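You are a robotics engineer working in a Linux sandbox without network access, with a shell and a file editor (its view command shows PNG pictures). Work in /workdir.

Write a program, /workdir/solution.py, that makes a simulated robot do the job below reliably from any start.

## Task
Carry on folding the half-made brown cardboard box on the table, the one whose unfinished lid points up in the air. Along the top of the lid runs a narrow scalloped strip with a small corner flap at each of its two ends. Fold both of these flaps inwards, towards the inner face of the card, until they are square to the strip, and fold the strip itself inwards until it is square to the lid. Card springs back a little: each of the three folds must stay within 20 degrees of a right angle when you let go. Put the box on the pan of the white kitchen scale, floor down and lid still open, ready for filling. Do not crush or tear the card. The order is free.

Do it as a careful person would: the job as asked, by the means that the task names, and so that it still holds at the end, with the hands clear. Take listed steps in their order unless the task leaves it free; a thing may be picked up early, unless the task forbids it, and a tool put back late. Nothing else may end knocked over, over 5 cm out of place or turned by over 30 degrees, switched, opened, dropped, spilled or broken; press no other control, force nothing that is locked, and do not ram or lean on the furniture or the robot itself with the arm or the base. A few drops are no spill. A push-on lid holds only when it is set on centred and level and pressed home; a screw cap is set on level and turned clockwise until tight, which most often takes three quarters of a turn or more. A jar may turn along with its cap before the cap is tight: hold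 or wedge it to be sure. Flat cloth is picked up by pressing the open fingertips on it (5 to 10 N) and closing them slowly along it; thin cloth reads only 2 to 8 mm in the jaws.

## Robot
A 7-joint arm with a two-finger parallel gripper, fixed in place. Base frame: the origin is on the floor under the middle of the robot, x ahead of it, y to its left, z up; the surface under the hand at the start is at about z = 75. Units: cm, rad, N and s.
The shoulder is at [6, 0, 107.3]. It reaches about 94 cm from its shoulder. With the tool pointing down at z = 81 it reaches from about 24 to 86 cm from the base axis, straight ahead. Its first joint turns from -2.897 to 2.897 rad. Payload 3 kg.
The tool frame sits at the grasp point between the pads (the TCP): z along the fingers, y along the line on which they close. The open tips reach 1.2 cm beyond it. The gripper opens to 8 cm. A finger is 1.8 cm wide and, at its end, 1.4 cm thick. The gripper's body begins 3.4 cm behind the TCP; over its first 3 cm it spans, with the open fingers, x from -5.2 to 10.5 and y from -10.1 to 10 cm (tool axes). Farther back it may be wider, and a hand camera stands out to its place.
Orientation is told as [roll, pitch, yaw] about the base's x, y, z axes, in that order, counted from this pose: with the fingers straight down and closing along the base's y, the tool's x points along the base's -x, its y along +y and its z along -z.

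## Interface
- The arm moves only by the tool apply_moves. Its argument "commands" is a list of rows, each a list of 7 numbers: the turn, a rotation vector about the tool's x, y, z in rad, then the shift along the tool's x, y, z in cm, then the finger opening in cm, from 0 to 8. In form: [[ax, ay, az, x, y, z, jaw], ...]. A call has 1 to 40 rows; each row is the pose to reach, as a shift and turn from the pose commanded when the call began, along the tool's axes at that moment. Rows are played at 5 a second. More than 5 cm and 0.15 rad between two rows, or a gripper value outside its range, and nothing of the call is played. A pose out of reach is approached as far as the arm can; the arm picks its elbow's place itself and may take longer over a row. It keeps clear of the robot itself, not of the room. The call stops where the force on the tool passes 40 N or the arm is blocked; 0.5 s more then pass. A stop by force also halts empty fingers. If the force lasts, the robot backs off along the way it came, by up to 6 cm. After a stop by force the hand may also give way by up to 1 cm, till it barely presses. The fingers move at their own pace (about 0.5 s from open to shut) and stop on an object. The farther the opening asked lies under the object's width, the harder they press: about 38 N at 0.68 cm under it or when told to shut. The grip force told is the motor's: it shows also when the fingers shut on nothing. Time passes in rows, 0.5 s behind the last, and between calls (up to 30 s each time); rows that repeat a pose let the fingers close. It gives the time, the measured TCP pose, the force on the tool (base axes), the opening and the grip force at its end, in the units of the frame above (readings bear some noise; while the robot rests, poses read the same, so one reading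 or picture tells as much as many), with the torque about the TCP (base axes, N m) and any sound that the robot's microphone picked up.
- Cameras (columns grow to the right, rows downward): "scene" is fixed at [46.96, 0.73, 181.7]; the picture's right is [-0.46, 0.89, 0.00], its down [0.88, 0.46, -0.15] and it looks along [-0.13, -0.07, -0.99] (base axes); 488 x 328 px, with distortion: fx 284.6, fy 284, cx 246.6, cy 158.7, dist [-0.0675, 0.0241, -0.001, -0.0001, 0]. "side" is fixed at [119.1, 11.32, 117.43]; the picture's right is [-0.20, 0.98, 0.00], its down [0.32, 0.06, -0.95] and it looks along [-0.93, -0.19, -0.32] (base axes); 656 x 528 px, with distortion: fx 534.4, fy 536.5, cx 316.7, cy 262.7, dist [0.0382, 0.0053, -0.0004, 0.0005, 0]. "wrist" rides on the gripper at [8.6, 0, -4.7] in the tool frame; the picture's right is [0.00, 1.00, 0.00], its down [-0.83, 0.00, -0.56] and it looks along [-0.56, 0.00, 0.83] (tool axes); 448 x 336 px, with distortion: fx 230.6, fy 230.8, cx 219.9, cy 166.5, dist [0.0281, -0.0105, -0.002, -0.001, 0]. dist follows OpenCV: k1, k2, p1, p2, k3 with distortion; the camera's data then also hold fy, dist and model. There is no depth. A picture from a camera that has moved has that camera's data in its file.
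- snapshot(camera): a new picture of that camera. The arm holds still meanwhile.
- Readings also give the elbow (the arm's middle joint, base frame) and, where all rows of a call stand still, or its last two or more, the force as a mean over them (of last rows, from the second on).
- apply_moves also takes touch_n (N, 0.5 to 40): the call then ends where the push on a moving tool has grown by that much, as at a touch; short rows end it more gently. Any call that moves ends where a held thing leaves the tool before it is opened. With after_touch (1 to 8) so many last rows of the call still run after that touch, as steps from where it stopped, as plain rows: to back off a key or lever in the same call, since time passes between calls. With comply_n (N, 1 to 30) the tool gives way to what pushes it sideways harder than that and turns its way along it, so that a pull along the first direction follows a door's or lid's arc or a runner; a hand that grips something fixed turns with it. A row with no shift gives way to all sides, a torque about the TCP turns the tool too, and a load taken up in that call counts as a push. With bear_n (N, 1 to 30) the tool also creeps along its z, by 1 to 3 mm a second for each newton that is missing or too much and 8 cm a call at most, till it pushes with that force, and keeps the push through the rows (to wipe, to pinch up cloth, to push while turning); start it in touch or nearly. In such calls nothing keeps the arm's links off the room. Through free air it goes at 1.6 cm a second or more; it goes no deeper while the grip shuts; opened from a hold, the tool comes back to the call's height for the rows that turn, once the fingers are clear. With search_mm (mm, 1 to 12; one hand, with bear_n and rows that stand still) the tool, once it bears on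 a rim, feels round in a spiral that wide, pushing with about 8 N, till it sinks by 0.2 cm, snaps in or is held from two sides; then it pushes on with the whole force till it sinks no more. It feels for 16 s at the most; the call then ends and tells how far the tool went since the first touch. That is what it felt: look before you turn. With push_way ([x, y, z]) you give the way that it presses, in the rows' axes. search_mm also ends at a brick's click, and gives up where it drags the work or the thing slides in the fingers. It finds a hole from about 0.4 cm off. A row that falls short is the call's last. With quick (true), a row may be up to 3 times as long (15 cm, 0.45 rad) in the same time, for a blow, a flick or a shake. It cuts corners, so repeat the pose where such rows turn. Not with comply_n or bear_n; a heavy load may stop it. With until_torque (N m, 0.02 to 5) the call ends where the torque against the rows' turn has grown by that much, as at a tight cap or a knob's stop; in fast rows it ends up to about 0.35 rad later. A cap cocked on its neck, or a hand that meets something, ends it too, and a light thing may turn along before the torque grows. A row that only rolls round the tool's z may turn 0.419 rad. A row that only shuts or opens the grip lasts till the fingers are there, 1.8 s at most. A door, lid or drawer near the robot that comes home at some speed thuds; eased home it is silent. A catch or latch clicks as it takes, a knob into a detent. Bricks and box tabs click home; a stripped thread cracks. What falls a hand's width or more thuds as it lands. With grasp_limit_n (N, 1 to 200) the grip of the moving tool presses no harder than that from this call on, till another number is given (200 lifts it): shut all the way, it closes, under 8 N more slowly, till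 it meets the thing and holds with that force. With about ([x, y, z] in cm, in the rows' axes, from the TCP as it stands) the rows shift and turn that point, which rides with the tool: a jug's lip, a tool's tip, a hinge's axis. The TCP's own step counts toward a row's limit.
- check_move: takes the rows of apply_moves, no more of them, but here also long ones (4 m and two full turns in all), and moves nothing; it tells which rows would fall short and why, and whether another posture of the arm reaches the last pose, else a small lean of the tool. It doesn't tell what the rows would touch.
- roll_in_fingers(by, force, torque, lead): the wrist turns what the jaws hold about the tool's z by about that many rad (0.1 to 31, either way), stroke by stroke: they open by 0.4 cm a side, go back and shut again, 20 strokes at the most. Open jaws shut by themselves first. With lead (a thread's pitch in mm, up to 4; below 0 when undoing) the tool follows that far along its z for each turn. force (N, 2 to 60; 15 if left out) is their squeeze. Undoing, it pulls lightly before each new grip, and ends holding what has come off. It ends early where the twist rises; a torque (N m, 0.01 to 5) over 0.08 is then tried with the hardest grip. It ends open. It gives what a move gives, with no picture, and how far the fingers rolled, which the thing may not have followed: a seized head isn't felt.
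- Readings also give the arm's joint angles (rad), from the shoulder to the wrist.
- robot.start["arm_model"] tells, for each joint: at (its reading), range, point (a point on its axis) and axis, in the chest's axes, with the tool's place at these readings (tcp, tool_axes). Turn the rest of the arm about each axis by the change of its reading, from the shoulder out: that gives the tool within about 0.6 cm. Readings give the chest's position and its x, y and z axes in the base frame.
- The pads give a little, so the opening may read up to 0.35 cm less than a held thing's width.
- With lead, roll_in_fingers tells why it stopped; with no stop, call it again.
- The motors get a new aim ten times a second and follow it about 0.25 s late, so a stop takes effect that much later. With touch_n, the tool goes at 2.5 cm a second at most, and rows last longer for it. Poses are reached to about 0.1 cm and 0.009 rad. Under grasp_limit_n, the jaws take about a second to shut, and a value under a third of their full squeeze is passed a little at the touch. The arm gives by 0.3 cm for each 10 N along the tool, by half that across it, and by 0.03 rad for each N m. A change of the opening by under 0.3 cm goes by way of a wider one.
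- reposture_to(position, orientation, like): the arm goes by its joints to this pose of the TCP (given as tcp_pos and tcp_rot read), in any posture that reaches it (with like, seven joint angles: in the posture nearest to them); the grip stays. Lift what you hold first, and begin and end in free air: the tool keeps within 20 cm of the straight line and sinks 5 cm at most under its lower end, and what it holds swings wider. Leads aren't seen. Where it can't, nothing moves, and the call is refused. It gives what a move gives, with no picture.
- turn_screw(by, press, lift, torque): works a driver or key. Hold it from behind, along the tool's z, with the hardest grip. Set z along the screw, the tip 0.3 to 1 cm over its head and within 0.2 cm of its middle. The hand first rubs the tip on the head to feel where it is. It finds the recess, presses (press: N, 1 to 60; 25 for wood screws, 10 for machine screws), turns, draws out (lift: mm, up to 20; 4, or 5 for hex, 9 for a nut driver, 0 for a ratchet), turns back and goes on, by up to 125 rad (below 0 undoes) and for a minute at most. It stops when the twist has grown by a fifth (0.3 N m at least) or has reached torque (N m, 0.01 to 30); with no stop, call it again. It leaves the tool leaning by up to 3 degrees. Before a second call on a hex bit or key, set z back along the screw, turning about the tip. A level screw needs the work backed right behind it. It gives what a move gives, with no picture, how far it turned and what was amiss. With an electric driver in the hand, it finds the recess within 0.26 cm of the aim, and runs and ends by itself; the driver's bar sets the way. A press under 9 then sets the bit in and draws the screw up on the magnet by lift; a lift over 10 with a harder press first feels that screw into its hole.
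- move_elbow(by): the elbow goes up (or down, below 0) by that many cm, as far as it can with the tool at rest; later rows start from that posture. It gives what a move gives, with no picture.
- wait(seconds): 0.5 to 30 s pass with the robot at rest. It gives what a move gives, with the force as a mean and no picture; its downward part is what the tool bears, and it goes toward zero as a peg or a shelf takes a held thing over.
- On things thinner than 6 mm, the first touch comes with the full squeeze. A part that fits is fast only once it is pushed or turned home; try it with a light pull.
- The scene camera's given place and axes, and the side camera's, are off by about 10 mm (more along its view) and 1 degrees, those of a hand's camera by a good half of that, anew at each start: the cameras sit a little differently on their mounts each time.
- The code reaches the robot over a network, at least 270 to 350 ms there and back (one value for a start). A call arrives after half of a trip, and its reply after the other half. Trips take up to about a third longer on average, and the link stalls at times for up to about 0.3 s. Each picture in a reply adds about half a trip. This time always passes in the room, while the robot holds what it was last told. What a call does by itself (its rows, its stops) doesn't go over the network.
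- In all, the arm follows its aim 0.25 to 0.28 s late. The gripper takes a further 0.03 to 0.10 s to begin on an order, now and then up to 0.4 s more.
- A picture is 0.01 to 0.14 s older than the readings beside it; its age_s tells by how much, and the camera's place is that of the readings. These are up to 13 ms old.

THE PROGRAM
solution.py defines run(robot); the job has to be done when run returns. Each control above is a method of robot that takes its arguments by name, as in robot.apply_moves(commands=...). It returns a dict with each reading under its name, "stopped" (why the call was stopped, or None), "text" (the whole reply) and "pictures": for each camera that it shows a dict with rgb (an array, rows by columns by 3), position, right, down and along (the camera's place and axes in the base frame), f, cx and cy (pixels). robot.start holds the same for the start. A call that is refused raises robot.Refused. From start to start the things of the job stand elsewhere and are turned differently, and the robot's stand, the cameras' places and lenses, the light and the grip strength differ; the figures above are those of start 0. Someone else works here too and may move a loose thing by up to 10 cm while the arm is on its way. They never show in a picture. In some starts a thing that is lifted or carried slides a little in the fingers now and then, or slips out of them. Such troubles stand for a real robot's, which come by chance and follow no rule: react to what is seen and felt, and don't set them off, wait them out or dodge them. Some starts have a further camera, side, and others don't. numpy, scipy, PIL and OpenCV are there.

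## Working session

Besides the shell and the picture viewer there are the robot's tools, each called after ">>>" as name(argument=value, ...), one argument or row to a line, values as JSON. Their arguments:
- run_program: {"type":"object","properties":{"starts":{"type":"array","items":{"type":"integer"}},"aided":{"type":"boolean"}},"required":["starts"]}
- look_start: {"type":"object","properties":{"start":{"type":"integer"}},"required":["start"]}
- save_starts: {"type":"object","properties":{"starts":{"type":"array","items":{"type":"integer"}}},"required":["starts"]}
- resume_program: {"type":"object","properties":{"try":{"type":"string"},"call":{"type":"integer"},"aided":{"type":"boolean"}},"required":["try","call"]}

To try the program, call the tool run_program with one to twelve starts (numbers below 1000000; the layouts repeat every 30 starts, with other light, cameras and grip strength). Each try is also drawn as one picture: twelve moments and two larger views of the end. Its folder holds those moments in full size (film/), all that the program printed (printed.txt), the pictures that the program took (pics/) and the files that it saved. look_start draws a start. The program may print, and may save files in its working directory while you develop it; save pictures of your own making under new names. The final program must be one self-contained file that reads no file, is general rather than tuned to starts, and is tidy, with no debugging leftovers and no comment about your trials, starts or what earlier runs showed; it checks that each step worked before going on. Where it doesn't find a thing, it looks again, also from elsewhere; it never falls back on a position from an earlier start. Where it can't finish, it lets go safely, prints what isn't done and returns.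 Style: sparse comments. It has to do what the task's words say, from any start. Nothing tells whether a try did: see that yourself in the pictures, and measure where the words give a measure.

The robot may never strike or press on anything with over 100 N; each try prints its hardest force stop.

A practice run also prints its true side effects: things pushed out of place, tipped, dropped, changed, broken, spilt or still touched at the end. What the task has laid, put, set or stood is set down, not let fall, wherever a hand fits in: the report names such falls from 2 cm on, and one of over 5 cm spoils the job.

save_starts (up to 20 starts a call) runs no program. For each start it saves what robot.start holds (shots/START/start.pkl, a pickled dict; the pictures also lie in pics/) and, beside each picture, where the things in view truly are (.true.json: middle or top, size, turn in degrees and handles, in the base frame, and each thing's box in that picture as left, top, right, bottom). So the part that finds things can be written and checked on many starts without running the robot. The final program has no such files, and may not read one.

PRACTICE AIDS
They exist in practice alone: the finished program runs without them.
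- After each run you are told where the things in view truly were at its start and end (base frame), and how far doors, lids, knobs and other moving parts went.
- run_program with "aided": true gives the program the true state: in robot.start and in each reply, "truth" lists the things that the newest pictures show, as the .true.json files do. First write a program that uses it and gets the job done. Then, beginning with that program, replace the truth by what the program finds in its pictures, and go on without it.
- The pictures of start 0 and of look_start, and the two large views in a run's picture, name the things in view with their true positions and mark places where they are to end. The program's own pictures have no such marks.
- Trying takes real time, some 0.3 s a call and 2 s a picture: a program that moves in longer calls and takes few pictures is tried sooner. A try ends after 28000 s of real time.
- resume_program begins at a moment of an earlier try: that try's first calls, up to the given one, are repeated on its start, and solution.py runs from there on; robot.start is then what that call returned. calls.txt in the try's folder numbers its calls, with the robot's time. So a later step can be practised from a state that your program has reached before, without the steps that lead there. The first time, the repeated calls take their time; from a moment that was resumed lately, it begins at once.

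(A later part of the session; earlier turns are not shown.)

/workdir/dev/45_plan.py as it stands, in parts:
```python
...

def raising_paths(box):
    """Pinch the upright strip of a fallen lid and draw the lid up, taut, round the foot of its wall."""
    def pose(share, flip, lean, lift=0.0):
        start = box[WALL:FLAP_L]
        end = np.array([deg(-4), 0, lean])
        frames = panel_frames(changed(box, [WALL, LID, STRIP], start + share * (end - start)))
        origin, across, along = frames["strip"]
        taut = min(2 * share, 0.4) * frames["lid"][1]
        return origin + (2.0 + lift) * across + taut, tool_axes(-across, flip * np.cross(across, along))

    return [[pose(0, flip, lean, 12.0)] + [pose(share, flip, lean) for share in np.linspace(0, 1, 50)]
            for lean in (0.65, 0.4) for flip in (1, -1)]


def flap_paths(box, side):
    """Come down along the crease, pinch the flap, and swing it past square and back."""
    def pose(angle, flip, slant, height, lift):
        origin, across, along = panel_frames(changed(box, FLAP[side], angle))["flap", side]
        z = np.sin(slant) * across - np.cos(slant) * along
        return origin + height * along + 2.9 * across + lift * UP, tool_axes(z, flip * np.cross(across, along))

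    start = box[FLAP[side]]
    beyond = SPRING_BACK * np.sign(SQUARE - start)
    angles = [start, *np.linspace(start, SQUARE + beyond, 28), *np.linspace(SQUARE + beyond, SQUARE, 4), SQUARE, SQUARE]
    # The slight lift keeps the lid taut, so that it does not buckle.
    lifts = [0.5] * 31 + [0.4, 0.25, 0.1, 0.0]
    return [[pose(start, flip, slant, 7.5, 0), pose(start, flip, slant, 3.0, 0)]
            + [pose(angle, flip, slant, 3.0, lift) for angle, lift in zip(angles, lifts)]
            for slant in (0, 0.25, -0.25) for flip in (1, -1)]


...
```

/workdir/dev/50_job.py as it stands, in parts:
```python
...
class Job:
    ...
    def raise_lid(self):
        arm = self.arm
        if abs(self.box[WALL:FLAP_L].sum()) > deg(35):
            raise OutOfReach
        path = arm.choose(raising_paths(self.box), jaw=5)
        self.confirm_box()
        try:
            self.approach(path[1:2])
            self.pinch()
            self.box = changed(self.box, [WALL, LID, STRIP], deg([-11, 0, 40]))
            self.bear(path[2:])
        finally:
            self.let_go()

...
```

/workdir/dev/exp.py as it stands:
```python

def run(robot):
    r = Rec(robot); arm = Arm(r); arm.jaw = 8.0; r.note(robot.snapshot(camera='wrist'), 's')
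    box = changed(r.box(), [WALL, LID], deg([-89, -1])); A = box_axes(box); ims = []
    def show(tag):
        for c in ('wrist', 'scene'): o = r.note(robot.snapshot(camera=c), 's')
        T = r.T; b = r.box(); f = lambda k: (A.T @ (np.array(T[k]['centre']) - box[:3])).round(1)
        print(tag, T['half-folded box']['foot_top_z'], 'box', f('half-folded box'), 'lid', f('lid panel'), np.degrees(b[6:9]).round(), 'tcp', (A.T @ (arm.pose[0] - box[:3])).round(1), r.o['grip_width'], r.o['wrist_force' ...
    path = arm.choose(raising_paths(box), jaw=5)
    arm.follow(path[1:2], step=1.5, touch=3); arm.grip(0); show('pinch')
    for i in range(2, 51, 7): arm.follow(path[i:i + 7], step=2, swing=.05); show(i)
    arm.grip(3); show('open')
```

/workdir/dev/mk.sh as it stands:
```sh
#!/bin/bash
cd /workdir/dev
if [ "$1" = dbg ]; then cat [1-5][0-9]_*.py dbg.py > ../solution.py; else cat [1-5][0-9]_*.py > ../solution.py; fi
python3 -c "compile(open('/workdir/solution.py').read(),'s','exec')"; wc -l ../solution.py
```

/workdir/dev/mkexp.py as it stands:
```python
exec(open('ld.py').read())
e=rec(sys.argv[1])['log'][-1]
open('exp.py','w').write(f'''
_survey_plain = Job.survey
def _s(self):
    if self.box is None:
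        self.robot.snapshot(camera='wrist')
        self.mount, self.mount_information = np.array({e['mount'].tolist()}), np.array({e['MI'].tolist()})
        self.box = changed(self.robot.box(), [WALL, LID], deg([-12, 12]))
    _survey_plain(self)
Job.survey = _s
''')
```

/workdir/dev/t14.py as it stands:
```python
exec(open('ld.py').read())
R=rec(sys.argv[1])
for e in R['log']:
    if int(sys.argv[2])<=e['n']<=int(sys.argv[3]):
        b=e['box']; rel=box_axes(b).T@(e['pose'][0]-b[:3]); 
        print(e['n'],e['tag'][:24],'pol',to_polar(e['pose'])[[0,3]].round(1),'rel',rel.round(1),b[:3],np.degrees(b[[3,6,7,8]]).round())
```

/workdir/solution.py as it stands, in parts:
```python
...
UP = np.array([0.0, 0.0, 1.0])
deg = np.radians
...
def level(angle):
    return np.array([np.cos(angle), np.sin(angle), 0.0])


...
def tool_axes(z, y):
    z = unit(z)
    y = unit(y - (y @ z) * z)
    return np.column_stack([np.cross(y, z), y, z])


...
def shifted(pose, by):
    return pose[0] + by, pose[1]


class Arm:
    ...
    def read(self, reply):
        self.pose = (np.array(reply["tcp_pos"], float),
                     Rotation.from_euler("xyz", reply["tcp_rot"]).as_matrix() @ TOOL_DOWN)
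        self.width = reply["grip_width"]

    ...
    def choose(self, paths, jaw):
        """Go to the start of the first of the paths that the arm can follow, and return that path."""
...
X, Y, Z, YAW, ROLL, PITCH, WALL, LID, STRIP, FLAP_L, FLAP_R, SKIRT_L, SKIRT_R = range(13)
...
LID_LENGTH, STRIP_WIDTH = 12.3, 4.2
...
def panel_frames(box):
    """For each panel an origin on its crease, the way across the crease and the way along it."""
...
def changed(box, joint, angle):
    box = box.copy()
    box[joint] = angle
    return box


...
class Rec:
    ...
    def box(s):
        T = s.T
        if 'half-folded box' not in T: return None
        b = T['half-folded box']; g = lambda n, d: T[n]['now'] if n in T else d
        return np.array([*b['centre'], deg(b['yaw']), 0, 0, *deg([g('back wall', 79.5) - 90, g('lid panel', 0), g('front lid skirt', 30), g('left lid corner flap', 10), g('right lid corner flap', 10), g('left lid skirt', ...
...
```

```bash
cd /workdir/dev && python3 - <<'E'
p=open('45_plan.py').read()
a=p.index('def raising_paths'); b=p.index('def flap_paths')
p=p[:a]+'''def raising_paths(box):
    """Pinch the strip of a fallen lid and draw it up round the foot of its wall.

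    The light box slides on the way, so a level pull follows, till the wall is sure to stand.
    """
    def pose(share, flip, lean):
        angles = (1 - share) * box[WALL:STRIP] + share * deg([-11, 0])
        origin, _, along = panel_frames(changed(box, [WALL, LID], angles))["strip"]
        across = np.sin(share * lean) * ahead + np.cos(share * lean) * UP
        return origin + 1.8 * across, tool_axes(-across, flip * np.cross(across, along))

    ahead = level(box[YAW])
    aside = 0.5 * STRIP_WIDTH * np.sin(box[WALL:FLAP_L].sum()) * ahead
    return [[shifted(pose(0, flip, lean), aside + lift * UP) for lift in (12, 0)]
            + [pose(share, flip, lean) for share in np.linspace(0, 1, 40)]
            + [shifted(pose(1, flip, lean), pull * ahead) for pull in np.linspace(0.6, 13, 20)]
            for lean in (0.75, 0.5) for flip in (1, -1)]


'''+p[b:]
open('45_plan.py','w').write(p)
j=open('50_job.py').read()
j=j.replace('''        if abs(self.box[WALL:FLAP_L].sum()) > deg(35):
            raise OutOfReach
        path = arm.choose(raising_paths(self.box), jaw=5)''','''        path = arm.choose(raising_paths(self.box), jaw=7)''')
j=j.replace('''            self.box = changed(self.box, [WALL, LID, STRIP], deg([-11, 0, 40]))
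''','''            self.box = changed(self.box, [WALL, LID, STRIP], deg([-11, 5, 35]))
            self.box[:3] += 6 * level(self.box[YAW])
''')
open('50_job.py','w').write(j)
E
python3 mkexp.py 034_start12; ./mk.sh dbg; cat exp.py >> ../solution.py
```

```text
1176 ../solution.py
```

>>> resume_program(
  try="013_start12",
  call=84,
  aided=true,
)

```text
start 12: the program ran to its end; ended at 669 s after 148 calls; force stops 0; side effects: none; picture: runs/043_start12/film.png
truly, at the start (base frame, cm): right lid corner flap middle [47.7, 17.7, 95.9], turned to 10.0 degrees (shut 90.0, open 0.0); left lid corner flap middle [67.2, 24.7, 95.9], turned to 10.0 degrees (shut 90.0, open 0.0); front lid skirt middle [57.5, 20.8, 96.0], turned to 30.0 degrees (shut 90.0, open 0.0); half-folded box middle [54.6, 29.1, 75.0], turned 110.0 degrees; kitchen scale pan top [29.4, 50.6, 76.8], turned -45.0 degrees; kitchen scale middle [28.1, 49.4, 75.9], turned -45.0 degrees; kitchen scale tare button middle [26.0, 39.4, 76.9], slid to -0.0 (shut 0.0, open 0.2); lid right locking tongue middle [47.7, 16.9, 92.2], turned to -0.0 degrees (shut 11.0, open 0.0); front right locking tongue middle [46.4, 29.9, 79.6], turned to 25.0 degrees (shut 25.0, open 0.0); front right corner flap middle [46.2, 29.4, 78.5], turned to 90.0 degrees (shut 90.0, open 0.0); right lid skirt middle [47.5, 17.8, 87.5], turned to -0.0 degrees (shut 90.0, open 0.0); front wall middle [52.6, 34.8, 78.5], turned to 90.0 degrees (shut 90.0, open 0.0); right wall middle [47.1, 26.4, 78.3], turned to 90.0 degrees (shut 90.0, open 0.0); doughnut middle [52.1, 59.1, 76.9]; doughnut middle [43.0, 69.1, 77.0]; back right locking tongue middle [48.2, 23.2, 79.4], turned to -0.0 degrees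 (shut 25.0, open 0.0)
truly, at the end (base frame, cm): right lid corner flap middle [39.8, 47.7, 88.2], turned to 90.9 degrees (shut 90.0, open 0.0); left lid corner flap middle [55.5, 43.3, 88.2], turned to 91.0 degrees (shut 90.0, open 0.0); front lid skirt middle [47.9, 46.2, 90.2], turned to 66.4 degrees (shut 90.0, open 0.0); half-folded box middle [46.6, 41.8, 75.0], turned 74.0 degrees; kitchen scale pan top [29.4, 50.6, 76.8], turned -45.0 degrees; lid right locking tongue middle [36.7, 45.9, 89.6], turned to 0.0 degrees (shut 11.0, open 0.0); right lid skirt middle [36.0, 42.8, 86.2], turned to 0.2 degrees (shut 90.0, open 0.0); lid panel middle [46.2, 40.2, 86.5], turned to 42.1 degrees (shut 90.0, open 0.0); lid left locking tongue middle [57.2, 40.2, 89.6], turned to 0.0 degrees (shut 11.0, open 0.0); front right locking tongue middle [40.4, 47.2, 79.6], turned to 25.0 degrees (shut 25.0, open 0.0); back right locking tongue middle [38.0, 40.6, 79.4], turned to 0.0 degrees (shut 25.0, open 0.0); front right corner flap middle [40.0, 46.8, 78.5], turned to 91.2 degrees (shut 90.0, open 0.0); right wall middle [39.0, 43.9, 78.3], turned to 90.6 degrees (shut 90.0, open 0.0); back right corner flap middle [38.3, 40.7, 78.3], turned to 93.0 degrees (shut 90.0, open 0.0); left lid skirt middle [56.2, 37.1, 86.2], turned to 0.0 degrees (shut 90.0, open 0.0); front wall middle [48.2, 47.6, 78.5], turned to 90.0 degrees (shut 90.0, open 0.0)
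truly, parts that move: right lid corner flap turns from 90 (shut) to 0 (open) degrees: 10 at the start, 10 to 91.3 on the way, 90.9 at the end; left lid corner flap turns from 90 (shut) to 0 (open) degrees: 10 at the start, 10 to 91.6 on the way, 91 at the end; front lid skirt turns from 90 (shut) to 0 (open) degrees: 30 at the start, 25.2 to 90.3 on the way, 66.4 at the end; kitchen scale tare button slides from 0 (shut) to 2 (open) mm: -0 at the start, -0 to -0 on the way, -0 at the end; lid right locking tongue turns from 11 (shut) to 0 (open) degrees: -0 at the start, -0.3 to -0 on the way, 0 at the end; front right locking tongue turns from 25 (shut) to 0 (open) degrees: 25 at the start, 25 to 25 on the way, 25 at the end; front right corner flap turns from 90 (shut) to 0 (open) degrees: 90 at the start, 90 to 91.3 on the way, 91.2 at the end; right lid skirt turns from 90 (shut) to 0 (open) degrees: -0 at the start, -0 to 0.6 on the way, 0.2 at the end
S 13 -87 -3 81 91 91 err 0.2 1 m 0.89
S 31 -2 19 36 90 90 err 0.0 2 m 0.86
S 57 -7 37 68 91 90 err 0.2 2 m 0.84
Stopping, as the box can't be made out.
Not done: folding the strip square.
Not done: putting the box on the scale's pan.
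```

```bash
cd /workdir/dev && python3 - <<'E'
p=open('45_plan.py').read()
p=p.replace('''            + [shifted(pose(1, flip, lean), pull * ahead) for pull in np.linspace(0.6, 13, 20)]
''','''            + [shifted(pose(1, flip, lean), pull * ahead + up * UP) for pull, up in pulls]
''')
p=p.replace('''    ahead = level(box[YAW])
    aside =''','''    ahead, pulls = level(box[YAW]), [*np.linspace([0.6, 0], [13, 0], 20), *np.linspace([13, 0.2], [9, 0.7], 8)]
    aside =''')
p=p.replace("so a level pull follows, till the wall is sure to stand.","so a level pull follows, till the wall is sure to stand,\n    and then a short way back, which straightens the lid.")
open('45_plan.py','w').write(p)
E
./mk.sh dbg; cat exp.py >> ../solution.py
```

```text
1177 ../solution.py
```

>>> resume_program(
  try="013_start12",
  call=84,
  aided=true,
)

```text
start 12: the program ran to its end; ended at 530 s after 121 calls; force stops 0; side effects: none; picture: runs/044_start12/film.png
truly, at the start (base frame, cm): right lid corner flap middle [47.7, 17.7, 95.9], turned to 10.0 degrees (shut 90.0, open 0.0); left lid corner flap middle [67.2, 24.7, 95.9], turned to 10.0 degrees (shut 90.0, open 0.0); front lid skirt middle [57.5, 20.8, 96.0], turned to 30.0 degrees (shut 90.0, open 0.0); half-folded box middle [54.6, 29.1, 75.0], turned 110.0 degrees; kitchen scale pan top [29.4, 50.6, 76.8], turned -45.0 degrees; kitchen scale middle [28.1, 49.4, 75.9], turned -45.0 degrees; kitchen scale tare button middle [26.0, 39.4, 76.9], slid to -0.0 (shut 0.0, open 0.2); lid right locking tongue middle [47.7, 16.9, 92.2], turned to -0.0 degrees (shut 11.0, open 0.0); front right locking tongue middle [46.4, 29.9, 79.6], turned to 25.0 degrees (shut 25.0, open 0.0); front right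 corner flap middle [46.2, 29.4, 78.5], turned to 90.0 degrees (shut 90.0, open 0.0); right lid skirt middle [47.5, 17.8, 87.5], turned to -0.0 degrees (shut 90.0, open 0.0); front wall middle [52.6, 34.8, 78.5], turned to 90.0 degrees (shut 90.0, open 0.0); right wall middle [47.1, 26.4, 78.3], turned to 90.0 degrees (shut 90.0, open 0.0); doughnut middle [52.1, 59.1, 76.9]; doughnut middle [43.0, 69.1, 77.0]; back right locking tongue middle [48.2, 23.2, 79.4], turned to -0.0 degrees (shut 25.0, open 0.0)
truly, at the end (base frame, cm): right lid corner flap middle [20.7, 53.4, 93.9], turned to 90.8 degrees (shut 90.0, open 0.0); left lid corner flap middle [32.3, 41.9, 93.9], turned to 90.9 degrees (shut 90.0, open 0.0); front lid skirt middle [26.4, 47.5, 96.0], turned to 81.4 degrees (shut 90.0, open 0.0); half-folded box middle [29.5, 50.6, 76.8], turned 45.0 degrees; kitchen scale pan top [29.4, 50.6, 76.8], turned -45.0 degrees; lid right locking tongue middle [17.3, 53.4, 94.1], turned to 0.0 degrees (shut 11.0, open 0.0); lid left locking tongue middle [32.4, 38.4, 94.1], turned to 0.0 degrees (shut 11.0, open 0.0); lid panel middle [24.5, 45.6, 89.8], turned to 18.0 degrees (shut 90.0, open 0.0); right lid skirt middle [17.0, 53.0, 89.3], turned to 0.3 degrees (shut 90.0, open 0.0); left lid skirt middle [32.0, 38.2, 89.3], turned to 0.2 degrees (shut 90.0, open 0.0); front right locking tongue middle [26.7, 58.3, 81.4], turned to 25.0 degrees (shut 25.0, open 0.0); front left locking tongue middle [37.3, 47.9, 81.4], turned to 25.0 degrees (shut 25.0, open 0.0); front wall middle [33.7, 54.9, 80.3], turned to 90.0 degrees (shut 90.0, open 0.0); back right locking tongue middle [21.4, 53.8, 81.2], turned to 0.0 degrees (shut 25.0, open 0.0); back left locking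 tongue middle [32.7, 42.5, 81.2], turned to -0.0 degrees (shut 25.0, open 0.0); front right corner flap middle [26.2, 58.3, 80.3], turned to 91.0 degrees (shut 90.0, open 0.0)
truly, parts that move: right lid corner flap turns from 90 (shut) to 0 (open) degrees: 10 at the start, 10 to 91.3 on the way, 90.8 at the end; left lid corner flap turns from 90 (shut) to 0 (open) degrees: 10 at the start, 10 to 91.6 on the way, 90.9 at the end; front lid skirt turns from 90 (shut) to 0 (open) degrees: 30 at the start, 30 to 90.4 on the way, 81.4 at the end; kitchen scale tare button slides from 0 (shut) to 2 (open) mm: -0 at the start, -0 to -0 on the way, -0 at the end; lid right locking tongue turns from 11 (shut) to 0 (open) degrees: -0 at the start, -0.3 to 0.6 on the way, 0 at the end; front right locking tongue turns from 25 (shut) to 0 (open) degrees: 25 at the start, 25 to 25 on the way, 25 at the end; front right corner flap turns from 90 (shut) to 0 (open) degrees: 90 at the start, 90 to 91.3 on the way, 91 at the end; right lid skirt turns from 90 (shut) to 0 (open) degrees: -0 at the start, -0 to 1 on the way, 0.3 at the end
S 13 -87 -3 81 91 91 err 0.2 1 m 0.89
Looking again, as the box met something on its way.
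S 36 -87 -3 81 91 91 err 0.1 1 m 0.87
Looking again, as the box met something on its way.
S 59 -87 -3 81 90 91 err 0.2 1 m 0.88
S 77 -9 14 35 90 90 err 0.1 1 m 0.86
S 91 -13 22 83 90 90 err 0.1 1 m 0.87
  scale 97 0.0
  hover 108 True (1, [78.3, 78.6])
  down 110 82.71
S 119 -14 17 81 89 90 err 0.1 1 m 0.87
Done: the three folds are square and the box stands on the scale.
```

```bash
cd /workdir/dev && sed -n 14,28p ../runs/044_start12/calls.txt | tr '\n' '|'; echo; sed -n 38,48p ../runs/044_start12/calls.txt | tr '\n' '|'; echo; sed -n 60,70p ../runs/044_start12/calls.txt | tr '\n' '|'; echo; sed -n 96,114p ../runs/044_start12/calls.txt | tr '\n' '|';  echo; sed -n 120,132p ../runs/044_start12/calls.txt | tr '\n' '|'; python3 t14.py 044_start12 13 77 | cut -c1-140 | grep -v "look_round" 
```

```text
14 48.3 s apply_moves|15 49.5 s apply_moves|16 50.9 s apply_moves|17 53.3 s apply_moves|18 53.6 s snapshot|19 57.6 s apply_moves|20 58.0 s snapshot|21 62.4 s apply_moves|22 62.8 s snapshot|23 67.0 s check_move|24 73.1 s apply_moves|25 73.5 s snapshot|26 76.6 s apply_moves|27 77.0 s snapshot|28 80.0 s apply_moves|
38 106.2 s check_move|39 112.1 s apply_moves|40 113.1 s apply_moves|41 113.4 s snapshot|42 118.7 s apply_moves|43 120.8 s apply_moves|44 124.2 s apply_moves|45 124.5 s snapshot|46 128.8 s apply_moves|47 129.1 s snapshot|48 133.1 s apply_moves|
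60 161.3 s apply_moves|61 161.6 s snapshot|62 165.5 s apply_moves|63 168.2 s apply_moves|64 170.2 s apply_moves|65 174.4 s apply_moves|66 175.7 s wait|67 177.0 s wait|68 178.3 s wait|69 179.7 s wait|70 180.9 s apply_moves|
96 247.3 s reposture_to|97 247.6 s snapshot|98 251.6 s reposture_to|99 251.9 s snapshot|100 260.4 s reposture_to|101 262.2 s apply_moves|102 262.5 s check_move|103 262.8 s snapshot|104 268.7 s apply_moves|105 272.2 s apply_moves|106 273.5 s apply_moves|107 274.7 s apply_moves|108 276.1 s apply_moves|109 278.7 s apply_moves|110 281.1 s reposture_to|111 282.7 s apply_moves|112 283.0 s snapshot|113 286.8 s reposture_to|114 287.1 s snapshot|
120 312.0 s snapshot|121 315.9 s reposture_to|122 316.2 s snapshot|123 320.6 s reposture_to|124 322.5 s apply_moves|125 322.8 s check_move|126 323.1 s snapshot|127 329.0 s apply_moves|128 332.7 s apply_moves|129 334.0 s apply_moves|130 335.2 s apply_moves|131 336.6 s apply_moves|132 339.0 s apply_moves|17 confirm_box<raise_lid<wo pol [34.4  2.5] rel [-25.8  -0.1  13.9] [45.4 36.4 75. ] [ 74. -90.  -0.  82.]
40 confirm_box<raise_lid<wo pol [34.3  2.5] rel [-25.7   0.3  13.8] [45.1 36.4 75. ] [ 75. -90.  -0.  81.]
63 confirm_box<raise_lid<wo pol [34.2  2.6] rel [-25.9  -0.2  14. ] [44.8 36.4 75. ] [ 75. -90.  -0.  81.]
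```

```bash
cd /workdir/dev && sed -i 's/for share in np.linspace(0, 1, 40)\]/for share in np.linspace(0.025, 1, 40)]/' 45_plan.py && sed -i 's/            self.bear(path\[2:\])/            arm.follow(path[2:])/' 50_job.py && python3 mkexp.py 027_start7; ./mk.sh dbg; cat exp.py >> ../solution.py
```

```text
1177 ../solution.py
```

>>> resume_program(
  try="013_start7",
  call=28,
  aided=true,
)

```text
start 7: the program ran to its end; ended at 150 s after 28 calls; force stops 0; side effects: none; picture: runs/045_start7/film.png
truly, at the start (base frame, cm): right lid corner flap middle [28.5, 35.1, 95.9], turned to 10.0 degrees (shut 90.0, open 0.0); left lid corner flap middle [30.1, 14.5, 95.9], turned to 10.0 degrees (shut 90.0, open 0.0); front lid skirt middle [28.9, 24.8, 96.0], turned to 30.0 degrees (shut 90.0, open 0.0); half-folded box middle [38.1, 25.5, 75.0], turned 5.0 degrees; kitchen scale pan top [47.2, 54.3, 76.8], turned -45.0 degrees; lid right locking tongue middle [27.8, 35.4, 92.1], turned to -0.0 degrees (shut 11.0, open 0.0); lid left locking tongue middle [29.5, 14.2, 92.1], turned to -0.0 degrees (shut 11.0, open 0.0); lid panel middle [29.5, 24.8, 87.9], turned to -0.0 degrees (shut 90.0, open 0.0); right lid skirt middle [28.7, 35.3, 87.5], turned to -0.0 degrees (shut 90.0, open 0.0); left lid skirt middle [30.4, 14.3, 87.5], turned to -0.0 degrees (shut 90.0, open 0.0); front right locking tongue middle [41.0, 33.2, 79.6], turned to 25.0 degrees (shut 25.0, open 0.0); front left locking tongue middle [42.2, 18.4, 79.6], turned to 25.0 degrees (shut 25.0, open 0.0); front wall middle [44.1, 26.0, 78.5], turned to 90.0 degrees (shut 90.0, open 0.0); back right locking tongue middle [34.0, 33.2, 79.4], turned to -0.0 degrees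 (shut 25.0, open 0.0); front right corner flap middle [40.5, 33.6, 78.5], turned to 90.0 degrees (shut 90.0, open 0.0); front left corner flap middle [41.8, 18.0, 78.5], turned to 90.0 degrees (shut 90.0, open 0.0)
truly, at the end (base frame, cm): right lid corner flap middle [9.8, 31.6, 77.0], turned to 91.6 degrees (shut 90.0, open 0.0); left lid corner flap middle [10.9, 13.1, 75.3], turned to 9.5 degrees (shut 90.0, open 0.0); front lid skirt middle [9.8, 23.4, 74.9], turned to 25.7 degrees (shut 90.0, open 0.0); half-folded box middle [36.9, 25.9, 75.1], turned 5.0 degrees; kitchen scale pan top [47.2, 54.3, 76.8], turned -45.0 degrees; back right locking tongue middle [32.7, 33.5, 79.5], turned to 0.0 degrees (shut 25.0, open 0.0); back right corner flap middle [27.1, 32.7, 77.9], turned to 93.0 degrees (shut 90.0, open 0.0); back left locking tongue middle [34.2, 17.6, 79.4], turned to -0.0 degrees (shut 25.0, open 0.0); front right locking tongue middle [39.8, 33.6, 79.6], turned to 25.0 degrees (shut 25.0, open 0.0); right wall middle [36.2, 33.8, 78.4], turned to 90.0 degrees (shut 90.0, open 0.0); front right corner flap middle [39.3, 33.9, 78.6], turned to 90.0 degrees (shut 90.0, open 0.0); back left corner flap middle [28.5, 17.4, 77.8], turned to 93.0 degrees (shut 90.0, open 0.0); front left locking tongue middle [41.1, 18.8, 79.6], turned to 25.0 degrees (shut 25.0, open 0.0); left wall middle [37.7, 17.9, 78.3], turned to 90.0 degrees (shut 90.0, open 0.0); front wall middle [42.9, 26.4, 78.5], turned to 90.0 degrees (shut 90.0, open 0.0); front left corner flap middle [40.7, 18.3, 78.5], turned to 90.0 degrees (shut 90.0, open 0.0)
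truly, parts that move: right lid corner flap turns from 90 (shut) to 0 (open) degrees: 10 at the start, 10 to 91.9 on the way, 91.6 at the end; left lid corner flap turns from 90 (shut) to 0 (open) degrees: 10 at the start, 9.5 to 10.1 on the way, 9.5 at the end; front lid skirt turns from 90 (shut) to 0 (open) degrees: 30 at the start, 25.7 to 30 on the way, 25.7 at the end; lid right locking tongue turns from 11 (shut) to 0 (open) degrees: -0 at the start, -0.1 to -0 on the way, -0.1 at the end; lid left locking tongue turns from 11 (shut) to 0 (open) degrees: -0 at the start, -0 to -0 on the way, -0 at the end; lid panel turns from 90 (shut) to 0 (open) degrees: -0 at the start, -7.5 to -0 on the way, -7.5 at the end; right lid skirt turns from 90 (shut) to 0 (open) degrees: -0 at the start, -0.1 to 4.6 on the way, 4.6 at the end; left lid skirt turns from 90 (shut) to 0 (open) degrees: -0 at the start, -0.1 to 0.1 on the way, 0.1 at the end
S 13 -86 -10 22 11 92 err 0.2 4 m 0.80
S 26 -86 -10 21 11 92 err 0.2 5 m 0.79
Not done: raising the lid, which has fallen back.
```

```bash
cd /workdir/dev && ls && cat mk.sh && wc -l [1-5][0-9]_*.py && cat 10_base.py 20_arm.py 25_view.py 30_box.py
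```

```text
10_base.py
20_arm.py
25_view.py
30_box.py
35_fit.py
40_scale.py
45_plan.py
50_job.py
collect.py
dbg.py
exp.py
h1.py
ld.py
mk.sh
mkexp.py
mock.py
old
t1.py
t10.py
t11.py
t12.py
t13.py
t14.py
t15.py
t16.py
t17.py
t18.py
t19.py
t2.py
t20.py
t21.py
t3.py
t4.py
t5.py
t6.py
t7.py
t8.py
t9.py
#!/bin/bash
cd /workdir/dev
if [ "$1" = dbg ]; then cat [1-5][0-9]_*.py dbg.py > ../solution.py; else cat [1-5][0-9]_*.py > ../solution.py; fi
python3 -c "compile(open('/workdir/solution.py').read(),'s','exec')"; wc -l ../solution.py
   47 10_base.py
  155 20_arm.py
   50 25_view.py
  130 30_box.py
  219 35_fit.py
   74 40_scale.py
  128 45_plan.py
  305 50_job.py
 1108 total
"""Fold the corner flaps and the top strip of the box's lid, then set the box on the kitchen scale.

Units are cm and rad. The box frame has its origin in the middle of the floor, x towards the
front wall and z up; the lid rises from the back wall.
"""
import cv2
import numpy as np
from scipy import ndimage
from scipy.spatial.transform import Rotation

TABLE = 75.0
UP = np.array([0.0, 0.0, 1.0])
deg = np.radians


class Setback(Exception):
    """A step went wrong; the hand is to get clear and the scene is to be looked at anew."""


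class OutOfReach(Exception):
    """The arm can't do the step where the box now stands."""


def turn(vector):
    return Rotation.from_rotvec(np.asarray(vector, float)).as_matrix()


def rotvec(matrix):
    return Rotation.from_matrix(matrix).as_rotvec()


def unit(v):
    return np.asarray(v, float) / np.linalg.norm(v)


def wrap(angle):
    return (angle + np.pi) % (2 * np.pi) - np.pi


def level(angle):
    return np.array([np.cos(angle), np.sin(angle), 0.0])


def bearing(v):
    return np.arctan2(v[1], v[0])


# ---------------------------------------------------------------- the arm

TOOL_DOWN = np.diag([-1.0, 1.0, -1.0])
SHOULDER = np.array([6.0, 0.0, 107.3])
HEADING_MID, HEADING_SPAN = 0.785, 2.862
FULL_STRETCH = 71.5
CLEAR = TABLE + 32.0


def tool_axes(z, y):
    z = unit(z)
    y = unit(y - (y @ z) * z)
    return np.column_stack([np.cross(y, z), y, z])


def to_polar(pose):
    """Radius, bearing, height, heading within the last joint's range, and tilt."""
    p, R = pose
    axis = np.cross(-UP, R[:, 2])
    tilt = axis * np.arccos(np.clip(-R[2, 2], -1, 1)) / max(np.linalg.norm(axis), 1e-9)
    way = p - SHOULDER
    yaw = bearing((turn(-tilt) @ R @ TOOL_DOWN)[:, 0])
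    heading = wrap(yaw - bearing(way) - HEADING_MID) + HEADING_MID
    return np.array([np.hypot(way[0], way[1]), bearing(way), p[2], heading, tilt[0], tilt[1]])


def from_polar(v):
    p = SHOULDER * [1, 1, 0] + v[0] * level(v[1]) + v[2] * UP
    return p, turn([v[4], v[5], 0]) @ turn((v[1] + v[3]) * UP) @ TOOL_DOWN


def wrist_room(poses):
    """How far the last joint stays from its stops along a path; below 0 if it can't follow."""
    headings = np.unwrap([to_polar(pose)[3] for pose in poses])
    return HEADING_SPAN - np.abs(headings - HEADING_MID).max()


def stretch(pose):
    """Distance from the shoulder to the arm's wrist."""
    p, R = pose
    way = p - 20.7 * R[:, 2] - SHOULDER
    along = way @ R[:, 2]
    return np.hypot(along, np.linalg.norm(way - along * R[:, 2]) - 8.8)


def within_reach(pose):
    polar = to_polar(pose)
    polar[0] = max(polar[0], 26.0)
    while stretch(from_polar(polar)) > FULL_STRETCH - 1.5:
        polar[0] -= 0.5
    return from_polar(polar)


def feasible(path, spare=0.0):
    return wrist_room(path) > 0.15 and max(map(stretch, path)) < FULL_STRETCH + 1 - spare


def shifted(pose, by):
    return pose[0] + by, pose[1]


class Arm:
    def __init__(self, robot):
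        self.robot = robot
        self.read(robot.start)
        self.jaw = float(np.clip(round(self.width), 0, 8))

    def read(self, reply):
        self.pose = (np.array(reply["tcp_pos"], float),
                     Rotation.from_euler("xyz", reply["tcp_rot"]).as_matrix() @ TOOL_DOWN)
        self.width = reply["grip_width"]

    def call(self, control, **arguments):
        try:
            reply = control(**arguments)
        except self.robot.Refused as refusal:
            raise Setback(f"a call was refused ({refusal})")
        self.read(reply)
        if reply["stopped"] and not ("touch_n" in arguments and "force" in reply["stopped"]):
            raise Setback(f"a move was stopped ({reply['stopped']})")
        return reply

    def row(self, pose):
        p, R = self.pose
        return [*map(float, rotvec(R.T @ pose[1])), *map(float, R.T @ (pose[0] - p)), self.jaw]

    def follow(self, poses, step=4.0, swing=0.13, touch=None):
        """Move through the poses. Returns True if the move ended at a touch."""
        todo, (p, R) = [], self.pose
        for q, Q in poses:
            w = rotvec(R.T @ Q)
            n = max(1, int(np.ceil(max(np.linalg.norm(q - p) / step, np.linalg.norm(w) / swing))))
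            todo += [(p + (q - p) * i / n, R @ turn(w * i / n)) for i in range(1, n + 1)]
            p, R = q, Q
        while todo:
            rows = []
            while todo and len(rows) < 40 and (not rows or np.linalg.norm(rows[-1][:3]) < 2.8):
                last = todo.pop(0)
                rows.append(self.row(last))
            if self.call(self.robot.apply_moves, commands=rows, **({"touch_n": touch} if touch else {}))["stopped"]:
                return True
            if np.linalg.norm(self.pose[0] - last[0]) > 1.0 or np.linalg.norm(self.row(last)[:3]) > 0.08:
                raise Setback("a move fell short")
        return False

    def grip(self, opening):
        self.jaw = float(opening)
        for _ in range(3):
            self.call(self.robot.apply_moves, commands=[[0, 0, 0, 0, 0, 0, self.jaw]], grasp_limit_n=15)
            if abs(self.width - opening) < 0.3:
                return
        raise Setback(f"the fingers stopped at {self.width} cm")

    def swing(self, pose):
        """Go by the joints, into the plain posture with the elbow on top."""
        radius, way, _, heading = to_polar(pose)[:4]
        angles = Rotation.from_matrix(pose[1] @ TOOL_DOWN).as_euler("xyz")
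        like = np.array([way, (radius - 48) / 35, 0, 2.0, 0, 1.2, -heading])
        self.call(self.robot.reposture_to, position=pose[0].tolist(), orientation=angles.tolist(), like=like.tolist())

    def travel(self, goal, jaw):
        """Go to the goal above everything on the table."""
        a, b = to_polar(self.pose), to_polar(goal)
        a[2], b[2] = max(a[2], CLEAR), max(b[2], CLEAR)
        if self.pose[0][2] < CLEAR - 0.5:
            self.follow([within_reach(from_polar(a))])
        legs = 1 + int(abs(b[1] - a[1]) / 0.8)
        for leg in range(1, legs + 1):
            self.swing(within_reach(from_polar(a + (b - a) * leg / legs)))
        if jaw != self.jaw or np.linalg.norm(goal[0] - self.pose[0]) > 0.3:
            self.jaw = float(jaw)
            self.follow([goal])

    def reaches(self, poses):
        rows, before = [self.row(pose) for pose in poses], np.zeros(3)
        for row in rows:
            # Turns of more than half a circle must not flip to the short way round.
            w = np.array(row[:3])
            before = min(w, w - 2 * np.pi * unit(w + 1e-9), key=lambda option: np.linalg.norm(option - before))
            row[:3] = map(float, before)
        try:
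            return "fall short" not in self.robot.check_move(commands=rows)["text"]
        except self.robot.Refused:
            return False

    def choose(self, paths, jaw):
        """Go to the start of the first of the paths that the arm can follow, and return that path."""
        for path in filter(feasible, paths):
            try:
                self.travel(path[0], jaw)
            except Setback:
                continue
            if self.reaches(path[1:-1:1 + len(path) // 30] + path[-1:]):
                return path
        raise OutOfReach
# ---------------------------------------------------------------- pictures

class View:
    """A picture with its camera. A mount error is a shift and a turn in the camera's own axes."""

    def __init__(self, picture, jaw=None):
        self.origin = np.array(picture["position"], float)
        self.axes = np.column_stack([picture["right"], picture["down"], picture["along"]])
        self.focal = np.array([picture["f"], picture.get("fy", picture["f"])])
        self.centre = np.array([picture["cx"], picture["cy"]])
        self.dist = picture.get("dist", np.zeros(5))
        self.rgb = np.asarray(picture["rgb"], np.float32)
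        self.free = np.ones(self.rgb.shape[:2], np.float32)
        if jaw is not None:
            rows, columns = np.indices(self.free.shape)
            x, y = (columns - self.centre[0]) / self.focal[0], (rows - self.centre[1]) / self.focal[1]
            self.free[(y > 0.24) & (np.abs(x) > 0.05 * jaw - 0.08)] = 0
        self.free[:2] = self.free[-2:] = self.free[:, :2] = self.free[:, -2:] = 0

        # Redness tells card from table and scale in light and shade alike.
        soft = cv2.GaussianBlur(self.rgb, (0, 0), 0.8) + 6
        self.red, yellow = np.log(soft[..., 0] / soft[..., 1]), np.log(soft[..., 1] / soft[..., 2])
        self.light = cv2.GaussianBlur(self.rgb.mean(2), (0, 0), 0.5)
        self.glare = np.clip((soft[..., 0] - 250) / 8, 0, 1)
        plain = (self.red > -0.05) & (self.red < 0.24) & (self.light > 40) & (self.glare == 0)
        self.table_red = np.percentile(self.red[plain], 65) if plain.sum() > 500 else 0.12
        self.card = (np.clip((self.red - self.table_red - 0.05) / 0.08, 0, 1)
                     * np.clip((0.35 - self.red + yellow) / 0.15, 0, 1)).astype(np.float32)
        self.features = np.dstack([self.light / 60, np.minimum(self.red, 0.55) / 0.15]).astype(np.float32)
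        self.tones = np.dstack([self.red / 0.08, np.log(soft.mean(2)) / 0.35]).astype(np.float32)

    def eye(self, mount):
        return self.origin + self.axes @ mount[:3]

    def project(self, points, mount):
        q = (points - self.eye(mount)) @ (self.axes @ turn(mount[3:]))
        depth = np.maximum(q[..., 2], 0.5)
        x, y = np.clip(q[..., 0] / depth, -1.6, 1.6), np.clip(q[..., 1] / depth, -1.6, 1.6)
        k1, k2, p1, p2, k3 = self.dist
        r2 = x * x + y * y
        gain = 1 + r2 * (k1 + r2 * (k2 + r2 * k3))
        return self.centre + self.focal * np.stack([x * gain + 2 * p1 * x * y + p2 * (r2 + 2 * x * x),
                                                    y * gain + 2 * p2 * x * y + p1 * (r2 + 2 * y * y)], -1)


def sample(image, pixels):
    """Interpolated values at an array of pixels with two leading axes; 0 outside the picture."""
    return cv2.remap(image, pixels.astype(np.float32), None, cv2.INTER_LINEAR)


# ---------------------------------------------------------------- the box

X, Y, Z, YAW, ROLL, PITCH, WALL, LID, STRIP, FLAP_L, FLAP_R, SKIRT_L, SKIRT_R = range(13)
FLAP = {-1: FLAP_L, 1: FLAP_R}
SKIRT = {-1: SKIRT_L, 1: SKIRT_R}
HALF_DEPTH, HALF_WIDTH, HEIGHT = 6.0, 8.0, 7.0
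BACK_HALF, LID_HALF, STRIP_HALF = 7.85, 8.35, 8.2
LID_LENGTH, STRIP_WIDTH = 12.3, 4.2


def half_made(x, y, yaw):
    return np.array([x, y, TABLE, yaw, 0, 0, *deg([-10.5, 0, 30, 10, 10, 0, 0])])


def box_axes(box):
    return turn([box[ROLL], box[PITCH], 0]) @ turn(box[YAW] * UP)


def panel_frames(box):
    """For each panel an origin on its crease, the way across the crease and the way along it."""
    ex, ey, ez = box_axes(box).T
    frames = {"floor": (box[:3], ex, ey),
              "front": (box[:3] + HALF_DEPTH * ex, ez, ey)}
    origin, lean = box[:3] - HALF_DEPTH * ex, 0.0
    for name, joint, length in (("back", WALL, HEIGHT), ("lid", LID, LID_LENGTH), ("strip", STRIP, 0)):
        lean += box[joint]
        across = np.sin(lean) * ex + np.cos(lean) * ez
        frames[name] = origin, across, ey
        origin = origin + length * across
    for side in (-1, 1):
        frames["side", side] = box[:3] + side * HALF_WIDTH * ey, ez, ex
        for name, parent, half, angle in (("tab", "back", BACK_HALF, deg(93)),
                                          ("skirt", "lid", LID_HALF, box[SKIRT[side]]),
                                          ("flap", "strip", STRIP_HALF, box[FLAP[side]])):
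            origin, along, _ = frames[parent]
            across = np.cos(angle) * side * ey + np.sin(angle) * np.cross(ey, along)
            frames[name, side] = origin + side * half * ey, across, along
    return frames


def changed(box, joint, angle):
    box = box.copy()
    box[joint] = angle
    return box


def fallen(box):
    """The box with its back wall and lid lying flat behind it."""
    return changed(box, [WALL, LID], [deg(-88) - (box[Z] - TABLE) / (HEIGHT + LID_LENGTH), 0])


def middle(box):
    return np.array([*(box[:2] + panel_frames(box)["strip"][0][:2]) / 2, box[Z]])


def scallops(start, end, count):
    return [(4.0 + 0.45 * (1 - (2 * (t % 1) - 1) ** 2), start + (end - start) * t / count)
            for t in np.linspace(0, count, 6 * count + 1)]


def oblong(start, end, half):
    return [(start, -half), (end, -half), (end, half), (start, half)]


class Panel:
    """A flat piece of card with points along its outline; `plain` sides are no visible edges."""

    def __init__(self, name, outline, spacing, plain=(), weight=1.0):
        self.name, self.outline, self.weight = name, np.array(outline, float), weight
        points, ways = [], []
        for i, (a, b) in enumerate(zip(self.outline, np.roll(self.outline, -1, 0))):
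            n = max(1, round(np.linalg.norm(b - a) / spacing))
            if i not in [k % len(outline) for k in plain]:
                points += [a + (b - a) * (k + 0.5) / n for k in range(n)]
                ways += [unit(b - a)] * n
        self.points, self.ways = np.reshape(points, (-1, 2)), np.reshape(ways, (-1, 2))
        self.raster = np.zeros((300, 300), np.uint8)
        cv2.fillPoly(self.raster, [np.int32(np.round(self.outline * 10 + 150))], 1)


FLAP_OUTLINE = [(0, 0.1), (3.9, 0.15), (4.3, 0.7), (4.48, 1.6), (4.35, 2.6), (3.95, 3.5), (3.0, 4.05),
                (1.5, 4.25), (0, 4.0)]
PANELS = [Panel("floor", oblong(-HALF_DEPTH, HALF_DEPTH, HALF_WIDTH), 0.8, weight=0.6),
          Panel("front", oblong(0, HEIGHT, HALF_WIDTH), 0.7, plain=[3]),
          Panel("back", oblong(0, HEIGHT, BACK_HALF), 0.7, plain=[1, 3], weight=0.6),
          Panel("lid", oblong(0, LID_LENGTH, LID_HALF), 0.6, plain=[0, 2, 3]),
          Panel("strip", [(0, -STRIP_HALF), *scallops(-STRIP_HALF, STRIP_HALF, 5), (0, STRIP_HALF)], 0.5, plain=[-1])]
for _side in (-1, 1):
    PANELS += [Panel(("side", _side), oblong(0, HEIGHT, HALF_DEPTH), 0.7, plain=[2, 3]),
               Panel(("tab", _side), [(0, 0.2), (5.6, 0.2), (5.6, 3.8), (4.3, 3.8), (4.3, 6.9), (0, 6.9)], 0.7,
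                     plain=[0, 1, 2, 3, 5], weight=0.5),
               Panel(("skirt", _side), [(0, 0.1), *scallops(0.15, 12.15, 4), (0, 12.2)], 0.5, plain=[-1]),
               Panel(("flap", _side), FLAP_OUTLINE, 0.4, plain=[-1])]
OWNER = np.concatenate([[i] * len(panel.points) for i, panel in enumerate(PANELS)]).astype(int)
EDGE_POINTS = np.vstack([panel.points for panel in PANELS])
EDGE_WAYS = np.vstack([panel.ways for panel in PANELS])
EDGE_WEIGHT = np.array([panel.weight for panel in PANELS])[OWNER]


def placed(box):
    """Origin and the two axes of every panel, as one array."""
    frames = panel_frames(box)
    return np.array([frames[panel.name] for panel in PANELS])


def edge_points(frames, local=EDGE_POINTS):
    return frames[OWNER, 0] + np.einsum("ni,nij->nj", local, frames[OWNER, 1:])


def hidden(points, frames, eye):
    """Which points lie behind card as seen from the eye."""
    rays, behind = points - eye, np.zeros(len(points), bool)
    for panel, (origin, u, v) in zip(PANELS, frames):
        normal = np.cross(u, v)
        slope = rays @ normal
        t = ((origin - eye) @ normal) / np.where(np.abs(slope) < 1e-9, 1e-9, slope)
        cell = np.clip((eye - origin + t[:, None] * rays) @ np.array([u, v]).T * 10 + 150.5, 0, 299).astype(int)
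        behind |= (t > 0) & (t < 0.985) & (panel.raster[cell[:, 1], cell[:, 0]] > 0)
    return behind


def silhouette(view, frames, mount):
    mask = np.zeros(view.rgb.shape[:2], np.uint8)
    corners = [frame[0] + panel.outline @ frame[1:] for panel, frame in zip(PANELS, frames)]
    pixels = np.int32(view.project(np.vstack(corners), mount) * 16)
    for polygon in np.split(pixels, np.cumsum([len(c) for c in corners])[:-1]):
        cv2.fillPoly(mask, [polygon], 1, shift=4)
    return mask
```

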